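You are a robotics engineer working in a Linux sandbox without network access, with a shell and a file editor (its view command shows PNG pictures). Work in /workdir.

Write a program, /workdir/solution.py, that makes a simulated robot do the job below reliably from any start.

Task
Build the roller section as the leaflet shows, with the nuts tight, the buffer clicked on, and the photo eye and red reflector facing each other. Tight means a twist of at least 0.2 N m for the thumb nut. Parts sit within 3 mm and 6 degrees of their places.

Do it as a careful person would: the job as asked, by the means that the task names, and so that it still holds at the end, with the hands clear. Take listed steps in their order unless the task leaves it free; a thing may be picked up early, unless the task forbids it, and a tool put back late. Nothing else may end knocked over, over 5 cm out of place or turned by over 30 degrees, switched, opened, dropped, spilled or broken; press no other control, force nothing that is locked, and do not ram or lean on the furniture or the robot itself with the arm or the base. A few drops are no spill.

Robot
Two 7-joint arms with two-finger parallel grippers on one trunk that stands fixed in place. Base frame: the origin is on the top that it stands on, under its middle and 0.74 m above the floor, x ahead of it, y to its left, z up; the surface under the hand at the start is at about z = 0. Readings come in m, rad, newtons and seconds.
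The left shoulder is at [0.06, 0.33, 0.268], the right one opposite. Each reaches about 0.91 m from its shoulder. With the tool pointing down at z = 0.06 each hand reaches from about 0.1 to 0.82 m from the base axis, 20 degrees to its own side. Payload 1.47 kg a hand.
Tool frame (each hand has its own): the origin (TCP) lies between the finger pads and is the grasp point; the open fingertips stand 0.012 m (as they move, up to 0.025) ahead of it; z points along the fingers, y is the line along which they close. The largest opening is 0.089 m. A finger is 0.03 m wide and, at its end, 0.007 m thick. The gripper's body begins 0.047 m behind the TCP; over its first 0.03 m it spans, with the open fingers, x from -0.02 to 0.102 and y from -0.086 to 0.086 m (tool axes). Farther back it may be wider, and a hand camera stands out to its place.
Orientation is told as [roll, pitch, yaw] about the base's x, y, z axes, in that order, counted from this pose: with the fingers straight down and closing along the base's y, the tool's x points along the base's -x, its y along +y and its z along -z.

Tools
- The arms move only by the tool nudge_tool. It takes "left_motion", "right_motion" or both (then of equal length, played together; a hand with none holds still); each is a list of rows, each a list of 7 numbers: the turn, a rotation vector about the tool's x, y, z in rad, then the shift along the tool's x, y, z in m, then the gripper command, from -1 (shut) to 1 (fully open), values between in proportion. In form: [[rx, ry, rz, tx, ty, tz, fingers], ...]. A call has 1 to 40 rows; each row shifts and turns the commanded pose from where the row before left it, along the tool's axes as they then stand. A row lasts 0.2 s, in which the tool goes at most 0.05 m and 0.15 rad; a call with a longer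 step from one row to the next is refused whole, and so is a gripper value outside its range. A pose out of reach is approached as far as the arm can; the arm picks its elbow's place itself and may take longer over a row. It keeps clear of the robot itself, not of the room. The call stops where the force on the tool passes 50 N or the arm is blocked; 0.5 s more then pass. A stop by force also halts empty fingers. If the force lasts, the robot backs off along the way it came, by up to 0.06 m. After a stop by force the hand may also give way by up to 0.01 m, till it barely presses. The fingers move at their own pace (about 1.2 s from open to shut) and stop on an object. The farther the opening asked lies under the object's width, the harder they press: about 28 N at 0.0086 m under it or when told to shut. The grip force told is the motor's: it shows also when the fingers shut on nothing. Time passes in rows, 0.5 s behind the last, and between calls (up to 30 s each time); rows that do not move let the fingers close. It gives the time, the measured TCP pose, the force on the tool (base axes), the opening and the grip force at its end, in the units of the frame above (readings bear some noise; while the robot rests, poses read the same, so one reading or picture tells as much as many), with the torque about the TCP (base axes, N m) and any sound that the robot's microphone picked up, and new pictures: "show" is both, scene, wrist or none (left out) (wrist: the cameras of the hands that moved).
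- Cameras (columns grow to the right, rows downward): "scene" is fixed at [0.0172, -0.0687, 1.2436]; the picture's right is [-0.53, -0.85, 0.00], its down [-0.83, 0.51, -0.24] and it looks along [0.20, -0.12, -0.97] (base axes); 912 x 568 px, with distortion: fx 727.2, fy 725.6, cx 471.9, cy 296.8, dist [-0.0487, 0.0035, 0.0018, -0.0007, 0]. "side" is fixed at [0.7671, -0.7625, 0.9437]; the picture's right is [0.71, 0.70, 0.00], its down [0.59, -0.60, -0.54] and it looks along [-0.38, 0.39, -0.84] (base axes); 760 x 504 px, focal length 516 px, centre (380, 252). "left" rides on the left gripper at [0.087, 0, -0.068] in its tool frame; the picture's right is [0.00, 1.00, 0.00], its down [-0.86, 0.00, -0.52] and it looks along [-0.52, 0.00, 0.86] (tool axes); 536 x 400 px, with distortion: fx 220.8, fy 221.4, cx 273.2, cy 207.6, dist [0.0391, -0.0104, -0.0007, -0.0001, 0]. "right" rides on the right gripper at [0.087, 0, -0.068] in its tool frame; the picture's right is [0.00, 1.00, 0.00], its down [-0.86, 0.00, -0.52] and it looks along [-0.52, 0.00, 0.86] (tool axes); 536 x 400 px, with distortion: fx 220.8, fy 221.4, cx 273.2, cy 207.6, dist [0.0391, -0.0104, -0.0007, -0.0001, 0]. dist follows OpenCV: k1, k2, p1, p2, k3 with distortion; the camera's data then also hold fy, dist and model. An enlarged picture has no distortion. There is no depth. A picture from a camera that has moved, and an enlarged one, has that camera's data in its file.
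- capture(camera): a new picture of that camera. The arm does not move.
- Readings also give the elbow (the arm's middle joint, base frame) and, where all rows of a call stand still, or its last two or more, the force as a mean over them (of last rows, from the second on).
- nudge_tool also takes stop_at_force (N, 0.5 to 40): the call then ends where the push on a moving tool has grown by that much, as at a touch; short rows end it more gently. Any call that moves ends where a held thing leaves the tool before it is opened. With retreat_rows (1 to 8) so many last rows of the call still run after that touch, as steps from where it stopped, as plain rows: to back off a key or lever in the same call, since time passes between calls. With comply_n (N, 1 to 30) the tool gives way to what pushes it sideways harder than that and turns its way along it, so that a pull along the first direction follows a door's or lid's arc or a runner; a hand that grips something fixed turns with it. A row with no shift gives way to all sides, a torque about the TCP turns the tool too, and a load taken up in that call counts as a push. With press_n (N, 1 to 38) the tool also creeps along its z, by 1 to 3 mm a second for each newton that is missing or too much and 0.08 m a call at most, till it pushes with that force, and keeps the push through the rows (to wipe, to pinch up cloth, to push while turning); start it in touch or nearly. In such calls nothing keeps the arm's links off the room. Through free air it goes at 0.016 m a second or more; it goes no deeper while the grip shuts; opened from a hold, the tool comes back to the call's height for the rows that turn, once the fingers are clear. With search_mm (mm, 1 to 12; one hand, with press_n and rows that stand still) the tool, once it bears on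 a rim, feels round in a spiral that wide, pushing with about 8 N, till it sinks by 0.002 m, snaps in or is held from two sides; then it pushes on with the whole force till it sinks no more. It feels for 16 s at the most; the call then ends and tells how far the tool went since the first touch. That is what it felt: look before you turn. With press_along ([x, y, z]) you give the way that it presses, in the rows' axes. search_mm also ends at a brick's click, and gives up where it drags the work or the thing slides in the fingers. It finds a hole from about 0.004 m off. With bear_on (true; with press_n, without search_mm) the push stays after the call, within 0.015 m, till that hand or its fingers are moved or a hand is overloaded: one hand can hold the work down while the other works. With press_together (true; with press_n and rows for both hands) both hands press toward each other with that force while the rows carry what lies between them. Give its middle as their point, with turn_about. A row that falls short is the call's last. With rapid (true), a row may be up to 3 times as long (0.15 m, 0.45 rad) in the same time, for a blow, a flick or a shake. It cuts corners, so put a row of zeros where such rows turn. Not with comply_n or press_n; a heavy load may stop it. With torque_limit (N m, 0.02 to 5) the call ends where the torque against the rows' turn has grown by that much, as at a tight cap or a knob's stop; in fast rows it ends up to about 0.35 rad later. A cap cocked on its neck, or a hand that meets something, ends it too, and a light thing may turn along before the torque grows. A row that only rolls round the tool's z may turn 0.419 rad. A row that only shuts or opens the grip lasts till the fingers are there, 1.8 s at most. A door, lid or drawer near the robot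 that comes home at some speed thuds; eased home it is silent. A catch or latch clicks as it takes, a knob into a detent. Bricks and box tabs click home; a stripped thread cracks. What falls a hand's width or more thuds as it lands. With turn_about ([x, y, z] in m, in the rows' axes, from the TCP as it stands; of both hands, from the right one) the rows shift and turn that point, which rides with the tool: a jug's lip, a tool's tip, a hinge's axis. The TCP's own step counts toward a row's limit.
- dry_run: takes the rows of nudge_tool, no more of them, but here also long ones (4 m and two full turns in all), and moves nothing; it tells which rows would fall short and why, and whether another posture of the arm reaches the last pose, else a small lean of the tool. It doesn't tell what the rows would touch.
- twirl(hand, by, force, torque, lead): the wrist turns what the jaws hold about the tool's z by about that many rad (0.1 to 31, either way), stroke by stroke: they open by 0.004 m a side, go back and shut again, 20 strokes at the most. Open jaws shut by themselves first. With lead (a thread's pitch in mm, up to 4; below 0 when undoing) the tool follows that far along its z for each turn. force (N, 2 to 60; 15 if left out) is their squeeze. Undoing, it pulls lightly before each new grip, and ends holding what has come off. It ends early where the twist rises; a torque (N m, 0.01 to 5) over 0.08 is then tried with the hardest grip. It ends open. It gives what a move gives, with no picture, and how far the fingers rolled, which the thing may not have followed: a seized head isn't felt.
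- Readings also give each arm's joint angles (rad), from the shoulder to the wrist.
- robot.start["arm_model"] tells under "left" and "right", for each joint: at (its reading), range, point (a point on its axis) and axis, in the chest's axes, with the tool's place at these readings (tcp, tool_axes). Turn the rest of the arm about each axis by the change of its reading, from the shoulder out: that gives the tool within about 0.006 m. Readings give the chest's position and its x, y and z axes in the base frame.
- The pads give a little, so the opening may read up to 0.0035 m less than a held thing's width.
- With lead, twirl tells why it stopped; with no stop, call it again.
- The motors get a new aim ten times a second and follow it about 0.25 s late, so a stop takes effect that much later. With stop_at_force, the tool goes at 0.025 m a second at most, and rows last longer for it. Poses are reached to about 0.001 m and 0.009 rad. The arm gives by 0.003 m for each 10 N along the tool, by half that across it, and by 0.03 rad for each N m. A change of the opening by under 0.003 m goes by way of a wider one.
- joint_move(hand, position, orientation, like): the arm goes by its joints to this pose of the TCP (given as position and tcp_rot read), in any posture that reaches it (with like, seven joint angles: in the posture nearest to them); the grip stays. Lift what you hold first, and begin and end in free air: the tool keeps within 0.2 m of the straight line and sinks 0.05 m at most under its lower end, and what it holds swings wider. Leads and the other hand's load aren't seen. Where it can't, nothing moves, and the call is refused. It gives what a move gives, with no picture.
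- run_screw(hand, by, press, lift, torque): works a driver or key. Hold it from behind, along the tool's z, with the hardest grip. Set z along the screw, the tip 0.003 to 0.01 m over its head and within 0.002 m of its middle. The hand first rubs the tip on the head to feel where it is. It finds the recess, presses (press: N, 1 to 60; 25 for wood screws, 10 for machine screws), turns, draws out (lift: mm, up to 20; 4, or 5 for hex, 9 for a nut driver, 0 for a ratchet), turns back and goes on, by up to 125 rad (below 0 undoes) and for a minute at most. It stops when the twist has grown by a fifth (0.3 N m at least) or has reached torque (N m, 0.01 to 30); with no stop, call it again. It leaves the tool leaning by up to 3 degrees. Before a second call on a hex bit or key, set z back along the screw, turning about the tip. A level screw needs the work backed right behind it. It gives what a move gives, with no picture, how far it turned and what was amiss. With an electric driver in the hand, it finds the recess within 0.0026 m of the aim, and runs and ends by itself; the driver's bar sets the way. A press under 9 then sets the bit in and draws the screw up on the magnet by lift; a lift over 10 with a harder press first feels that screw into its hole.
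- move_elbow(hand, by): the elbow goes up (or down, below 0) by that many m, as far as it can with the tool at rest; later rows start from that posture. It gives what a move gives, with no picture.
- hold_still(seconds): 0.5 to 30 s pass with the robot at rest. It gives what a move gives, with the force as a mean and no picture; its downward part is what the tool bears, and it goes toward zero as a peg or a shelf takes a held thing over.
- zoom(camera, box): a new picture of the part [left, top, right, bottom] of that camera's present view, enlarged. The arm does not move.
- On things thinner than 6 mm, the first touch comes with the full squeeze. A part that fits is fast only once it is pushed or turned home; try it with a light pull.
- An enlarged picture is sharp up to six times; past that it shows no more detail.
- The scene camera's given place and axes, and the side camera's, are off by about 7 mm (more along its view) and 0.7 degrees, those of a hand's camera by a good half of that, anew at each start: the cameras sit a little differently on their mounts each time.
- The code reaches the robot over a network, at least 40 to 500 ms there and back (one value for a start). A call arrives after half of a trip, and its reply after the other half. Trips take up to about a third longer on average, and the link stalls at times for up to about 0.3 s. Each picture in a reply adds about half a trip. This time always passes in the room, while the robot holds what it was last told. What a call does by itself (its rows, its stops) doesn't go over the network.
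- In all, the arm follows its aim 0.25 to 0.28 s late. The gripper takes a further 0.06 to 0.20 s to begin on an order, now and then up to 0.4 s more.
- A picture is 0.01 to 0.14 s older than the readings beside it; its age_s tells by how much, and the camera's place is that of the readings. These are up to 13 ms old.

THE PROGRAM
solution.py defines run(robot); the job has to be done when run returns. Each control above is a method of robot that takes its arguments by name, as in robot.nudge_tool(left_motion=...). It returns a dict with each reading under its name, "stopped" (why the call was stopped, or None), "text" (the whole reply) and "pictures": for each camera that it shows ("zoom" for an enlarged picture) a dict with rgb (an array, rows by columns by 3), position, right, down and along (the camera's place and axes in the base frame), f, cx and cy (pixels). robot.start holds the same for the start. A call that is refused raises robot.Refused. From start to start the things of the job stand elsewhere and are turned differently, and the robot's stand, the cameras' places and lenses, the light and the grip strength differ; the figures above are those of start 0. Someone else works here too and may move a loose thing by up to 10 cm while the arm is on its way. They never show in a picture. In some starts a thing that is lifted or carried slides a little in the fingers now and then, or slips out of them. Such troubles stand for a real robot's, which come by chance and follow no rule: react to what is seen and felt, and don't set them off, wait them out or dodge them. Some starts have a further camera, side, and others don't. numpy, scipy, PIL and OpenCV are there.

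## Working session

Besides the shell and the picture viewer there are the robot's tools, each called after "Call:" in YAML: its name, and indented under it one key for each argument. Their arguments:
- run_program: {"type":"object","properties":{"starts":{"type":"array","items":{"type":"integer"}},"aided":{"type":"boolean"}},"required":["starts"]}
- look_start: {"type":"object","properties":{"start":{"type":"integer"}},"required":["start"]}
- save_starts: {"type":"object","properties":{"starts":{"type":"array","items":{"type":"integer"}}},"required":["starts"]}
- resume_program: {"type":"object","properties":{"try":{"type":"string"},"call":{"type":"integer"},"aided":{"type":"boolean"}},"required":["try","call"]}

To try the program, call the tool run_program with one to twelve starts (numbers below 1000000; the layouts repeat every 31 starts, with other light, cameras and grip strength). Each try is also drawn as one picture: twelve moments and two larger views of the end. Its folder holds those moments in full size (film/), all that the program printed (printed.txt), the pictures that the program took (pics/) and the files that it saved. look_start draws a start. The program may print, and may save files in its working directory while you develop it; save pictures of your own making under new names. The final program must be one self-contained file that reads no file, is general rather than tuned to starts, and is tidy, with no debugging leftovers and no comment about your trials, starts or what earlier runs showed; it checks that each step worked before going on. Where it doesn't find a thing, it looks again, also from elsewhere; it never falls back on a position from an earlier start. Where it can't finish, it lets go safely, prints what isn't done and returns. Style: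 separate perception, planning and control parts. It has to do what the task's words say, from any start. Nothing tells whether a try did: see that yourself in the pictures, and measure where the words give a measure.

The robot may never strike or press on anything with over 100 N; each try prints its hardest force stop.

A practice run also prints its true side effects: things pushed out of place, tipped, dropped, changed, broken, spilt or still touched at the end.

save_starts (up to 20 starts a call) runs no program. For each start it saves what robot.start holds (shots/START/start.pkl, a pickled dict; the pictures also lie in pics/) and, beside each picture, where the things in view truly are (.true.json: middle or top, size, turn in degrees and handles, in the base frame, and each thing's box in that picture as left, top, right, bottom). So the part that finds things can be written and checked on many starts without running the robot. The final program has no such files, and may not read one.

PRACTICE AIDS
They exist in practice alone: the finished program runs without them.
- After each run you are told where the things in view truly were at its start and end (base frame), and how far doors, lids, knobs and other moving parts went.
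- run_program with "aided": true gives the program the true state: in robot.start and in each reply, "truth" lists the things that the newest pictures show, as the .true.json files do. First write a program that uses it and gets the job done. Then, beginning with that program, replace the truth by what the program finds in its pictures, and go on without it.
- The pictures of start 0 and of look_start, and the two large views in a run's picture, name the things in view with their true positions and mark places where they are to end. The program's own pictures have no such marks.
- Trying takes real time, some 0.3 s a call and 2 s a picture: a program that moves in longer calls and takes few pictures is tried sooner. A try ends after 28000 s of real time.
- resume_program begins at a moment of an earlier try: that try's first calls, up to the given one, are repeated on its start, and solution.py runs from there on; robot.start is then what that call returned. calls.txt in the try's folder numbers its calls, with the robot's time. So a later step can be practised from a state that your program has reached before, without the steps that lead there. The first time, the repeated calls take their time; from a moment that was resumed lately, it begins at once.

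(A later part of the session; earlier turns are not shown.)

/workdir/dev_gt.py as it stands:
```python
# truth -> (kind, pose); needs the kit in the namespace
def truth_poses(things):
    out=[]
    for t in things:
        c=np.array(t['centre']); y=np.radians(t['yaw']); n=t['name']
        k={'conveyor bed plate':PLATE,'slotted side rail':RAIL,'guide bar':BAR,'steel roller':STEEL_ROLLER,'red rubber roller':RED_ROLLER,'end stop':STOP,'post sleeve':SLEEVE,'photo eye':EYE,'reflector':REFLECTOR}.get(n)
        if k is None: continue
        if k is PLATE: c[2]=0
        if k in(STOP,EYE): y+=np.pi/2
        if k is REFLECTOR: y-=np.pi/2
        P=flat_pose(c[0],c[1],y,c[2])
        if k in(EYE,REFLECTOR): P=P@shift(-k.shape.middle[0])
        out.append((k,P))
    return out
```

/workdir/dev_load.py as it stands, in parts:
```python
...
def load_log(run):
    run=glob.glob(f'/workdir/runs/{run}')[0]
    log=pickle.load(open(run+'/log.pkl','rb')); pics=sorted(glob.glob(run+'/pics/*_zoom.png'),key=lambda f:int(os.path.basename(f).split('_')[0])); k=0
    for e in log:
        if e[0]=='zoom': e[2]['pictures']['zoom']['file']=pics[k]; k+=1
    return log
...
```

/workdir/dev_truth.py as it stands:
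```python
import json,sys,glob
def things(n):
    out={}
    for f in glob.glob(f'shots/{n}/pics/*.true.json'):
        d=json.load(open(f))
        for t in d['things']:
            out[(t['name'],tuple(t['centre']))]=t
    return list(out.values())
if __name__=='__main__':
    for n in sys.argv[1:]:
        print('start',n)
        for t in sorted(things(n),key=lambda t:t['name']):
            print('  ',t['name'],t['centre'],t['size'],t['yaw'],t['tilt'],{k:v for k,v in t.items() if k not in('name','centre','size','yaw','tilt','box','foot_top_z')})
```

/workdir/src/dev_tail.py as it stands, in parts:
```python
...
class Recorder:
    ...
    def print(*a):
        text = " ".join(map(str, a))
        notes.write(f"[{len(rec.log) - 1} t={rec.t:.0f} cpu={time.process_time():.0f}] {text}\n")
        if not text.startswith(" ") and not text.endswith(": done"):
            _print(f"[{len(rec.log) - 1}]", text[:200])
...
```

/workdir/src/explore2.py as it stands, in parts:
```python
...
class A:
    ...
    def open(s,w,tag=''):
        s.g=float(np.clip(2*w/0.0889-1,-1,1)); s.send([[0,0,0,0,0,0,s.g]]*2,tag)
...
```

```bash
cd /workdir && cat > /tmp/n.py <<'E'
exec(open('dev_load.py').read())
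log=load_log('016_start9')
n=0
for i,e in enumerate(log):
    if 'left_position' in e[2]: r=e[2]
    if e[0]=='zoom' and 44<i<80:
        h=e[1]['camera']; p=e[2]['pictures']['zoom']; print(i,list(p['position']),list(p['right']),list(p['along']),r[h+'_position'],r[h+'_tcp_rot'],list(e[2].keys()))
print(e[2]['text'] if e[0]=='zoom' else log[46][2]['text'])
E
./py /tmp/n.py | sed 's/np.float64//g' | cut -c1-260
```

```text
46 [(0.3711), (-0.2408), (0.1588)] [(0.0248), (-0.9997), (-0.0024)] [(-0.5186), (-0.0109), (-0.8549)] [0.2832, -0.2436, 0.0907] [-0.002, -0.003, -3.115] ['stopped', 'text', '1.19 times; it has an f, cx and cy of its own', 'truth', 'pictures']
52 [(0.5022), (-0.0969), (0.3166)] [(-0.9995), (0.0298), (0.0083)] [(0.0084), (0.5204), (-0.8539)] [0.5033, -0.0109, 0.2489] [0.009, -0.002, 1.541] ['stopped', 'text', '1.19 times; it has an f, cx and cy of its own', 'truth', 'pictures']
53 [(0.5022), (-0.0969), (0.3165)] [(-0.9996), (0.0295), (0.0085)] [(0.0082), (0.5204), (-0.8539)] [0.5033, -0.0109, 0.2489] [0.009, -0.002, 1.541] ['stopped', 'text', '1.45 times; it has an f, cx and cy of its own', 'truth', 'pictures']
61 [(0.5008), (-0.0965), (0.3115)] [(-0.9995), (0.0323), (-0.0017)] [(0.0194), (0.558), (-0.8296)] [0.5028, -0.0078, 0.2482] [-0.002, -0.047, 1.539] ['stopped', 'text', '1.51 times; it has an f, cx and cy of its own', 'truth', 'pictures']
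65 [(0.4513), (-0.3444), (0.3158)] [(0.0584), (-0.9983), (0.0009)] [(-0.5126), (-0.0309), (-0.8581)] [0.3663, -0.3499, 0.2484] [0.003, 0.004, -3.081] ['stopped', 'text', '1.81 times; it has an f, cx and cy of its own', 'truth', 'pictures']
67 [(0.4501), (-0.3424), (0.1614)] [(0.0583), (-0.9983), (0.0009)] [(-0.5127), (-0.0308), (-0.8579)] [0.3649, -0.3481, 0.0939] [0.002, 0.004, -3.082] ['stopped', 'text', '1.19 times; it has an f, cx and cy of its own', 'truth', 'pictures']
73 [(0.3657), (0.0831), (0.3175)] [(0.9996), (-0.0288), (-0.0001)] [(-0.0149), (-0.5146), (-0.8573)] [0.3643, -0.0034, 0.2502] [0.0, 0.002, -1.597] ['stopped', 'text', '1.19 times; it has an f, cx and cy of its own', 'truth', 'pictures']
74 [(0.3657), (0.0831), (0.3175)] [(0.9996), (-0.0289), (-0.0001)] [(-0.0149), (-0.5146), (-0.8573)] [0.3643, -0.0034, 0.2502] [0.0, 0.002, -1.597] ['stopped', 'text', '1.45 times; it has an f, cx and cy of its own', 'truth', 'pictures']
79 [(0.3661), (0.0838), (0.3175)] [(0.9996), (-0.0294), (-0.0002)] [(-0.0153), (-0.5138), (-0.8578)] [0.3649, -0.0028, 0.2502] [0.0, 0.002, -1.599] ['stopped', 'text', '1.46 times; it has an f, cx and cy of its own', 'truth', 'pictures']
1.19 times; it has an f, cx and cy of its own
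```

```bash
cd /workdir; wc -l src/*; cat src/00_header.py src/10_geometry.py src/20_kit.py src/25_robot.py
```

```text
    18 src/00_header.py
   180 src/10_geometry.py
   171 src/20_kit.py
    52 src/25_robot.py
   241 src/30_camera.py
   312 src/32_find.py
   103 src/34_scene.py
   321 src/40_plan.py
   166 src/50_arm.py
   387 src/60_build.py
    67 src/dev_tail.py
    68 src/explore2.py
    36 src/explore_base.py
  2122 total
"""Builds the roller section of the leaflet with two arms.

The file has five parts: geometry, the kit (what the leaflet shows), perception, planning and control.
Lengths are in metres and angles in radians; a pose is a 4 x 4 matrix in the robot's base frame.
"""
import itertools
from dataclasses import dataclass, field
from functools import cached_property, lru_cache

import cv2
import numpy as np
from scipy.ndimage import maximum_filter
from scipy.spatial import ConvexHull
from scipy.spatial.transform import Rotation

HANDS = ("left", "right")
MM = 0.001


# ======================================================================================================================
# Geometry
# ======================================================================================================================

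def pose_of(position=(0.0, 0.0, 0.0), rotation=None):
    pose = np.eye(4)
    pose[:3, 3] = position
    if rotation is not None:
        pose[:3, :3] = rotation
    return pose


def shift(x=0.0, y=0.0, z=0.0):
    return pose_of((x, y, z))


def turn(x=0.0, y=0.0, z=0.0):
    """The pose that turns by this rotation vector."""
    return pose_of(rotation=cv2.Rodrigues(np.array([x, y, z], float))[0])


def flat_pose(x, y, yaw, z=0.0):
    return shift(x, y, z) @ turn(z=yaw)


def twist(values):
    """The pose for three shifts and a rotation vector."""
    return shift(*values[:3]) @ turn(*values[3:6])


def inverse(pose):
    return pose_of(-pose[:3, :3].T @ pose[:3, 3], pose[:3, :3].T)


def moved(pose, points):
    return np.asarray(points) @ pose[:3, :3].T + pose[:3, 3]


def rotation_vector(pose):
    return Rotation.from_matrix(pose[:3, :3]).as_rotvec()


def gap(a, b):
    """Distance and angle between two poses."""
    return float(np.linalg.norm(a[:3, 3] - b[:3, 3])), float(np.linalg.norm(rotation_vector(inverse(a) @ b)))


def yaw_of(pose):
    return float(np.arctan2(pose[1, 0], pose[0, 0]))


def wrapped(angle, period=2 * np.pi):
    return (angle + period / 2) % period - period / 2


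def unit(vectors):
    return vectors / np.maximum(np.linalg.norm(vectors, axis=-1, keepdims=True), 1e-12)


def between(a, b, share):
    """The pose that lies this share of the straight way from a to b."""
    return pose_of(a[:3, 3] + share * (b[:3, 3] - a[:3, 3]), (a @ turn(*share * rotation_vector(inverse(a) @ b)))[:3, :3])


def spaced(a, b, step):
    """Evenly spaced points between a and b, without the ends."""
    count = max(1, round(np.linalg.norm(b - a) / step))
    return a + (np.arange(count)[:, None] + 0.5) / count * (b - a)


class Solid:
    """A convex body. Its tint names the colour it shows; a body that is not drawn gives no edges to look for."""

    def __init__(self, points, tint=None, drawn=True):
        self.points, self.tint, self.drawn = np.asarray(points, float), tint, drawn
        self.hull = ConvexHull(self.points)
        self.planes = self.hull.equations[np.unique(self.hull.equations.round(6), axis=0, return_index=True)[1]]

    def placed(self, pose):
        return Solid(moved(pose, self.points), self.tint, self.drawn)

    def edges(self):
        """Each edge's two ends and the normals of the two faces that meet there."""
        hull = self.hull
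        for face, neighbours in enumerate(hull.neighbors):
            for corner, other in enumerate(neighbours):
                first, second = hull.equations[face, :3], hull.equations[other, :3]
                if other > face and first @ second < 0.9999:
                    a, b = self.points[np.delete(hull.simplices[face], corner)]
                    yield a, b, first, second


def box(xs, ys, zs, tint=None, drawn=True):
    """A box from three ranges in millimetres; a single number is a width about zero."""
    ranges = [(-r / 2, r / 2) if np.isscalar(r) else r for r in (xs, ys, zs)]
    return Solid(np.array(list(itertools.product(*ranges))) * MM, tint, drawn)


def ring(x, y, z, radius, sides=24, phase=0.0):
    """The corners of a level polygon, from millimetres."""
    angles = phase + np.arange(sides) * 2 * np.pi / sides
    return np.column_stack([x + radius * np.cos(angles), y + radius * np.sin(angles), np.full(sides, z)]) * MM


def lathe(x, y, profile, tint=None, sides=24, phase=0.0, drawn=True):
    """An upright convex body from (height, radius) pairs in millimetres."""
    return Solid(np.vstack([ring(x, y, z, radius, sides, phase) for z, radius in profile]), tint, drawn)


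class Shape:
    """A rigid thing made of solids and flat outlines, sampled along its edges and over its faces."""

    def __init__(self, solids, outlines=(), step=2 * MM):
        self.solids = list(solids)
        self.planes = np.vstack([solid.planes for solid in self.solids])
        self.first_planes = np.cumsum([0] + [len(solid.planes) for solid in self.solids[:-1]])
        self.corners = np.vstack([solid.points for solid in self.solids])
        self.low, self.high = self.corners.min(axis=0), self.corners.max(axis=0)
        self.middle, self.radius = (self.low + self.high) / 2, np.linalg.norm(self.high - self.low) / 2
        self._sample_edges(outlines, step)
        self._sample_faces(step)

    def _sample_edges(self, outlines, step):
        lines = [edge for solid in self.solids if solid.drawn for edge in solid.edges()]
        for corners, normal in outlines:
            lines += [(a, b, normal, normal) for a, b in zip(corners, np.roll(corners, -1, axis=0))]
        rows = [np.concatenate([point, unit(b - a), first, second])
                for a, b, first, second in lines for point in spaced(a, b, step)]
        rows = np.array(rows).reshape(-1, 12)
        points, _, first, second = np.split(rows, 4, axis=1)
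        outside = self.distance(points + 0.1 * MM * (first + second)) > 0
        across = 0.1 * MM * (first - second)
        seam = outside & (np.minimum(self.distance(points + across), self.distance(points - across)) < -0.01 * MM)
        buried = self.distance(points) < -0.1 * MM
        self.edge_points, self.tangents, self.first, self.second = np.split(rows[~seam & ~buried], 4, axis=1)
        bend = (self.first * self.second).sum(axis=1)
        self.sharp = (bend < 0.6) | (bend > 0.9999)
        self.edge_weights = np.ones(len(self.sharp))

    def _sample_faces(self, step):
        random = np.random.default_rng(0)
        points, normals, tints = [], [], []
        for solid in self.solids:
            triangles = solid.points[solid.hull.simplices]
            areas = np.linalg.norm(np.cross(triangles[:, 1] - triangles[:, 0], triangles[:, 2] - triangles[:, 0]), axis=1)
            count = int(np.clip(areas.sum() / (2 * step) ** 2, 12, 600))
            chosen = random.choice(len(areas), count, p=areas / areas.sum())
            points.append(np.einsum("nk,nkd->nd", random.dirichlet([1, 1, 1], count), triangles[chosen]))
            normals.append(solid.hull.equations[chosen, :3])
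            tints += [solid.tint or ""] * count
        self.face_points, self.face_normals, self.face_tints = np.vstack(points), np.vstack(normals), np.array(tints)

    @cached_property
    def skin(self):
        """Points spread over the whole surface."""
        points = np.vstack([self.corners, self.edge_points, self.face_points])
        return points[np.unique(np.round(points / (3 * MM)), axis=0, return_index=True)[1]]

    def _heights(self, points):
        return points @ self.planes[:, :3].T + self.planes[:, 3]

    def distance(self, points):
        """A lower bound of the points' distance, below zero inside."""
        return np.maximum.reduceat(self._heights(points), self.first_planes, axis=1).min(axis=1)

    def hides(self, points, eye, margin):
        """Which points lie behind this shape, grown by the margin, as seen from the eye."""
        sight = points - eye
        along = np.clip((sight @ (self.middle - eye)) / (sight * sight).sum(axis=1), 0.0, 1.0)
        near = np.linalg.norm(eye + along[:, None] * sight - self.middle, axis=1) < self.radius + abs(margin)
        hidden = np.zeros(len(points), bool)
        if near.any():
            at_point = self._heights(points[near]) - margin
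            rate = self._heights(eye) - margin - at_point
            crossing = -at_point / np.where(np.abs(rate) < 1e-12, 1e-12, rate)
            enter = np.maximum.reduceat(np.where(rate < 0, crossing, 0.0), self.first_planes, axis=1)
            leave = np.minimum.reduceat(np.where(rate >= 0, crossing, 1.0), self.first_planes, axis=1)
            hidden[near] = (np.maximum(enter, 0.0) < np.minimum(leave, 1.0)).any(axis=1)
        return hidden

# ======================================================================================================================
# The kit: shapes in millimetres, and the places that the leaflet gives them
# ======================================================================================================================

UP = np.array([0.0, 0.0, 1.0])
PLATE_TOP, STUD_TOP, PIN_TOP, POST_TOP = 10, 77, 41, 91
RAIL_MIDDLE, RAIL_SIDE, HOLE_REACH = -16.5, 70, 145
SLOTS = tuple(46 * (k - 2.5) for k in range(6))
STUDS = tuple((RAIL_MIDDLE + end * HOLE_REACH, side * RAIL_SIDE) for end in (-1, 1) for side in (1, -1))
POST_AT, POST_SIDE, PIN_AT, PIN_SIDE = 29.5, 98, 166.5, 25
ARROW = np.array([(-137, -99.5), (-47, -99.5), (-47, -107), (-17, -96.5), (-47, -86), (-47, -93.5), (-137, -93.5)]) * MM
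ARROW_OUTLINE = [(np.array([(x, y, 10.3 * MM) for x, y in ARROW]), UP)]
SQUARE = dict(sides=4, phase=np.pi / 4)


def holes(places, radius, half_height, **polygon):
    """The mouths of upright through holes."""
    return [(ring(x, 0, side * half_height, radius, **polygon), side * UP) for x in places for side in (1, -1)]


def lying(solid):
    """An upright body laid along x."""
    return solid.placed(turn(y=np.pi / 2))


def plate_shape():
    solids = [box(362.4, 223.4, (0, PLATE_TOP), "plain"), box((-137, -25), (-99, -94), (PLATE_TOP, 10.2), "red", False)]
    solids += [lathe(x, y, [(PLATE_TOP, 3), (STUD_TOP - 1, 3), (STUD_TOP, 2)], sides=16) for x, y in STUDS]
    for side in (1, -1):
        solids.append(lathe(PIN_AT, side * PIN_SIDE, [(PLATE_TOP, 3), (PIN_TOP - 5, 3), (PIN_TOP, 1.5)], sides=16))
        solids.append(lathe(POST_AT, side * POST_SIDE, [(PLATE_TOP, 5.66), (POST_TOP - 5, 5.66), (POST_TOP, 2.8)], **SQUARE))
    return Shape(solids, ARROW_OUTLINE, step=4 * MM)


def rail_shape():
    solids = [box(316, 16, (-18, 5), "black")]
    walls = [(-158, 0)] + [(x + side * 4.5, side) for x in SLOTS for side in (-1, 1)] + [(158, 0)]
    for ends in zip(walls[::2], walls[1::2]):
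        corners = [(x + side * chamfer, y, z) for x, side in ends for z, chamfer in ((5, 0), (14, 0), (18, 2.6))
                   for y in (-8, 8)]
        solids.append(Solid(np.array(corners) * MM, "black"))
    return Shape(solids, holes((-HOLE_REACH, HOLE_REACH), 4, 18, sides=12), step=3 * MM)


def roller_shape(tint):
    """A steel roller's sides mirror the table, so they count for less than its ends and its axle."""
    shape = Shape([lying(lathe(0, 0, [(-59.5, 14.5), (-58, 16), (58, 16), (59.5, 14.5)], tint, sides=32)),
                   lying(lathe(0, 0, [(-60, 12.8), (60, 12.8)])),
                   lying(lathe(0, 0, [(-75.6, 3.3), (-74.9, 4), (74.9, 4), (75.6, 3.3)], sides=12))], step=2.5 * MM)
    if tint == "steel":
        shape.edge_weights[np.abs(shape.edge_points[:, 0]) < 57.9 * MM] = 0.25
    return shape


def socketed(*solids):
    """A part that goes onto a post. Its off-centre hole tells its heading, so the hole's edges count for more."""
    shape = Shape(solids, holes((0,), 6.5, 11, **SQUARE), 1.5 * MM)
    shape.edge_weights[np.abs(shape.edge_points[:, :2]).max(axis=1) < 5 * MM] = 4.0
    return shape


def rack_shape():
    solids = [box(290, (y - 6, y + 6), (0, 6), "wood") for y in (-40, 40)]
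    solids += [box((x - 4, x + 4), 68, (0, 6), "wood") for x in (-139, 139)]
    solids += [box((46.4 * k - 6, 46.4 * k + 6), (y - 6, y + 6), (6, 18), "wood") for k in range(-3, 4) for y in (-40, 40)]
    return Shape(solids, step=4 * MM)


BOARD = shift(z=3 * MM) @ turn(y=np.radians(-60))


def leaflet_shape():
    """The board leans back along x from its lower edge, over a flat foot."""
    return Shape([box((0, 300), 420, (-3, 0), "plain").placed(BOARD), box((0, 200), 420, (0, 3))], step=6 * MM)


def spins(count):
    return [turn(z=2 * np.pi * k / count) for k in range(count)]


FLIP = turn(x=np.pi)
ON_SIDE, ON_END = [turn(x=np.pi / 2)], [turn(y=np.pi / 2)]


@dataclass(frozen=True, eq=False)
class Kind:
    """A sort of thing.

    spin: how many turns about its upright axis look alike; flips: whether it is the same upside down;
    fallen: how else it can lie; depth: how far the fingertips reach past its middle; offsets: where along it
    it may be gripped; enough: the share of its outline that has to be in view to know it; clarity: how plainly its
    outline shows in a picture.
    """
    name: str
    count: int
    shape: Shape
    tint: str
    spin: int = 2
    flips: bool = False
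    fallen: tuple = ()
    depth: float = 0.0
    offsets: tuple = (0.0,)
    enough: float = 0.6
    clarity: float = 0.92


PLATE = Kind("bed plate", 1, plate_shape(), "plain", spin=1, enough=0.3)
LEAFLET = Kind("leaflet", 1, leaflet_shape(), "plain", spin=1, enough=0.2)
RACK = Kind("roller rack", 1, rack_shape(), "wood", enough=0.3, clarity=0.7)
LONG_OFFSETS, ROLLER_OFFSETS = (0.0, 0.023, -0.023, 0.046, -0.046), (0.0, 0.014, -0.014, 0.028, -0.028)
RAIL = Kind("side rail", 2, rail_shape(), "black", fallen=(*ON_SIDE, FLIP), depth=11 * MM, offsets=LONG_OFFSETS)
BAR = Kind("guide bar", 2, Shape([box(316, 16, 18, "yellow")], holes((-HOLE_REACH, HOLE_REACH), 4, 9, sides=12), 3 * MM),
           "yellow", flips=True, fallen=(*ON_SIDE,), depth=1 * MM, offsets=LONG_OFFSETS)
STEEL_ROLLER = Kind("steel roller", 4, roller_shape("steel"), "steel", depth=11 * MM, offsets=ROLLER_OFFSETS, clarity=0.75)
HIGHLIGHT = (box(120, 18, (-4, 16), "shiny"), box(152, 6, 8, "shiny"))
RED_ROLLER = Kind("red roller", 2, roller_shape("red"), "red", depth=11 * MM, offsets=ROLLER_OFFSETS, clarity=0.85)
NUT = Kind("thumb nut", 4, Shape([lathe(0, 0, [(-6, 13.7), (6, 13.7)], "gold")], holes((0,), 3.3, 6, sides=12), 1.5 * MM),
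           "gold", spin=12, flips=True, fallen=(*ON_SIDE,), depth=2.5 * MM, clarity=0.8)
STOP = Kind("end stop", 1, Shape([box(84, 14, 62, "blue")], holes((-PIN_SIDE, PIN_SIDE), 4, 31, sides=12)),
            "blue", flips=True, fallen=(*ON_SIDE, *ON_END), offsets=(0.0, 0.015, -0.015))
BUFFER = Kind("buffer", 1, Shape([box(72, 24.4, (3, 10), "black"), box(72, (7.2, 12.2), (-10, 3), "black"),
                                  box(72, (-12.2, -7.2), (-10, 3), "black")], step=1.5 * MM),
              "black", fallen=(*ON_SIDE, *ON_END, FLIP), depth=6 * MM, offsets=(0.0, 0.012, -0.012))
SLEEVE = Kind("post sleeve", 2, Shape([box(19.6, 19.6, 56, "grey")], holes((0,), 6.5, 28, **SQUARE), 1.5 * MM),
              "grey", spin=4, flips=True, fallen=(*ON_SIDE,))
EYE = Kind("photo eye", 1, socketed(box((-9.6, 16.2), 21.8, 22, "orange"), lying(lathe(0, 0, [(16.2, 8), (24.4, 8)], "black"))),
           "orange", spin=1, flips=True, fallen=(*ON_SIDE, *ON_END, turn(y=-np.pi / 2)), depth=7 * MM)
REFLECTOR = Kind("reflector", 1, socketed(box((-9.6, 16), 29.8, 22, "white"), box((16, 18.4), 26, 18, "red")),
                 "white", spin=1, flips=True, fallen=(*ON_SIDE, *ON_END, turn(y=-np.pi / 2)), depth=7 * MM)
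ROLLERS = (RED_ROLLER, STEEL_ROLLER)
PARTS = (RAIL, BAR, *ROLLERS, STOP, BUFFER, EYE, REFLECTOR, SLEEVE, NUT)
RACK_LEVEL, SLOT_PITCH = 6 * MM, 46.2 * MM


@dataclass(frozen=True, eq=False)
class Step:
    """A part's place on the plate, and how far above that place it first meets what it goes onto."""
    name: str
    kind: Kind
    place: np.ndarray
    entry: float


def leaflet_steps():
    """The leaflet's steps in their order. The plate's x runs along its arrow, which lies on its side of negative y."""
    def steps(kind, entry, *places):
        return [Step(kind.name + (f" {number}" if len(places) > 1 else ""), kind,
                     flat_pose(x * MM, y * MM, np.radians(yaw), z * MM), entry * MM)
                for number, (x, y, z, yaw) in enumerate(places, 1)]

    rollers = [Step(f"{kind.name} in slot {number}", kind, flat_pose((RAIL_MIDDLE + slot) * MM, 0, np.pi / 2, 38 * MM), 24 * MM)
               for number, (slot, kind) in enumerate(zip(SLOTS, [STEEL_ROLLER] * 3 + [RED_ROLLER, STEEL_ROLLER, RED_ROLLER]), 1)]
    return (*steps(RAIL, STUD_TOP - PLATE_TOP, (RAIL_MIDDLE, RAIL_SIDE, 28, 0), (RAIL_MIDDLE, -RAIL_SIDE, 28, 0)), *rollers,
            *steps(BAR, STUD_TOP - 46, (RAIL_MIDDLE, RAIL_SIDE, 55, 0), (RAIL_MIDDLE, -RAIL_SIDE, 55, 0)),
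            *steps(NUT, STUD_TOP - 64, *((x, y, 70, 0) for x, y in STUDS)),
            *steps(STOP, PIN_TOP - PLATE_TOP, (PIN_AT, 0, 41, 90)), *steps(BUFFER, 13, (PIN_AT, 0, 69, 90)),
            *steps(SLEEVE, POST_TOP - PLATE_TOP, (POST_AT, POST_SIDE, 38, 0), (POST_AT, -POST_SIDE, 38, 0)),
            *steps(EYE, POST_TOP - 66, (POST_AT, -POST_SIDE, 77, 90)), *steps(REFLECTOR, POST_TOP - 66, (POST_AT, POST_SIDE, 77, -90)))


STEPS = leaflet_steps()


@lru_cache(maxsize=None)
def assembly_kind(steps):
    """The plate with these steps' parts on it, as one thing."""
    solids = PLATE.shape.solids + [solid.placed(step.place) for step in steps for solid in step.kind.shape.solids]
    return Kind("assembly", 1, Shape(solids, ARROW_OUTLINE, step=4 * MM), "", spin=1, enough=0.1)


# ======================================================================================================================
# The robot's body
# ======================================================================================================================

WIDEST = 88.9 * MM
FINGERS_DOWN = np.diag([-1.0, 1.0, -1.0, 1.0])
SHOULDERS = {"left": np.array([0.06, 0.33, 0.268]), "right": np.array([0.06, -0.33, 0.268])}
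OUTWARD = {"left": 1, "right": -1}
WRIST_BEHIND, WRIST_ASIDE = 0.247, 0.076
FINGER_BOXES = 4
CAMERA_MOUNT = shift(0.087, 0.0, -0.0675) @ turn(y=-0.5434) @ turn(z=np.pi / 2)


def other(hand):
    return HANDS[1 - HANDS.index(hand)]


def tip_reach(opening):
    """How far the fingertips stand ahead of the TCP."""
    return np.sqrt(0.055 ** 2 - (opening / 2 - 0.009) ** 2) - 0.030


@lru_cache(maxsize=None)
def hand_boxes(opening_mm):
    """The hand as boxes, each a lower and an upper corner in the tool's axes: the fingers first, then the rest."""
    half, tip = opening_mm / 2, tip_reach(opening_mm * MM) / MM
    side = [((-15, 15), (half, half + 11), (tip - 38, tip)), ((-15, 15), (half, half + 24), (tip - 52, tip - 38)),
            ((-18, 18), (half, 50 + 0.6 * half), (-50, tip - 52))]
    sides = [ranges for x, (y0, y1), z in side for ranges in ((x, (y0, y1), z), (x, (-y1, -y0), z))]
    body = [((-27, 27), (-60 - 0.6 * half, 60 + 0.6 * half), (-85, -47)), ((-40, 40), (-54, 54), (-170, -85)),
            ((-58, -34), (-15, 15), (-120, -80)), ((20, 113), (-20, 20), (-104, -62)), ((-46, 46), (-46, 46), (-300, -170))]
    return np.array(sides + body).transpose(0, 2, 1) * MM


@lru_cache(maxsize=None)
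def finger_shape(opening_mm):
    """The parts of the hand that its own camera sees."""
    return Shape([box(*corners.T / MM) for corners in hand_boxes(opening_mm)[:7]], step=0.05)


def stand_shape():
    solids = [lathe(0, 0, [(0, 53), (48, 53)], sides=12), lathe(0, 0, [(48, 30), (80, 30)], sides=8),
              box((-110, 76), 60, (78, 100)), lathe(-7, 0, [(100, 20), (700, 20)], sides=8)]
    for x, y, _ in np.array(list(SHOULDERS.values())) / MM:
        solids += [lathe(x, y, [(0, 66), (16, 66)], sides=12), lathe(x, y, [(16, 53), (330, 53)], sides=12)]
    return Shape(solids, step=6 * MM)


STAND = stand_shape()
SHOULDER_SWEEP = Shape([lathe(x / MM, y / MM, [(170, 115), (620, 115)], sides=12) for x, y, _ in SHOULDERS.values()], step=0.01)
```

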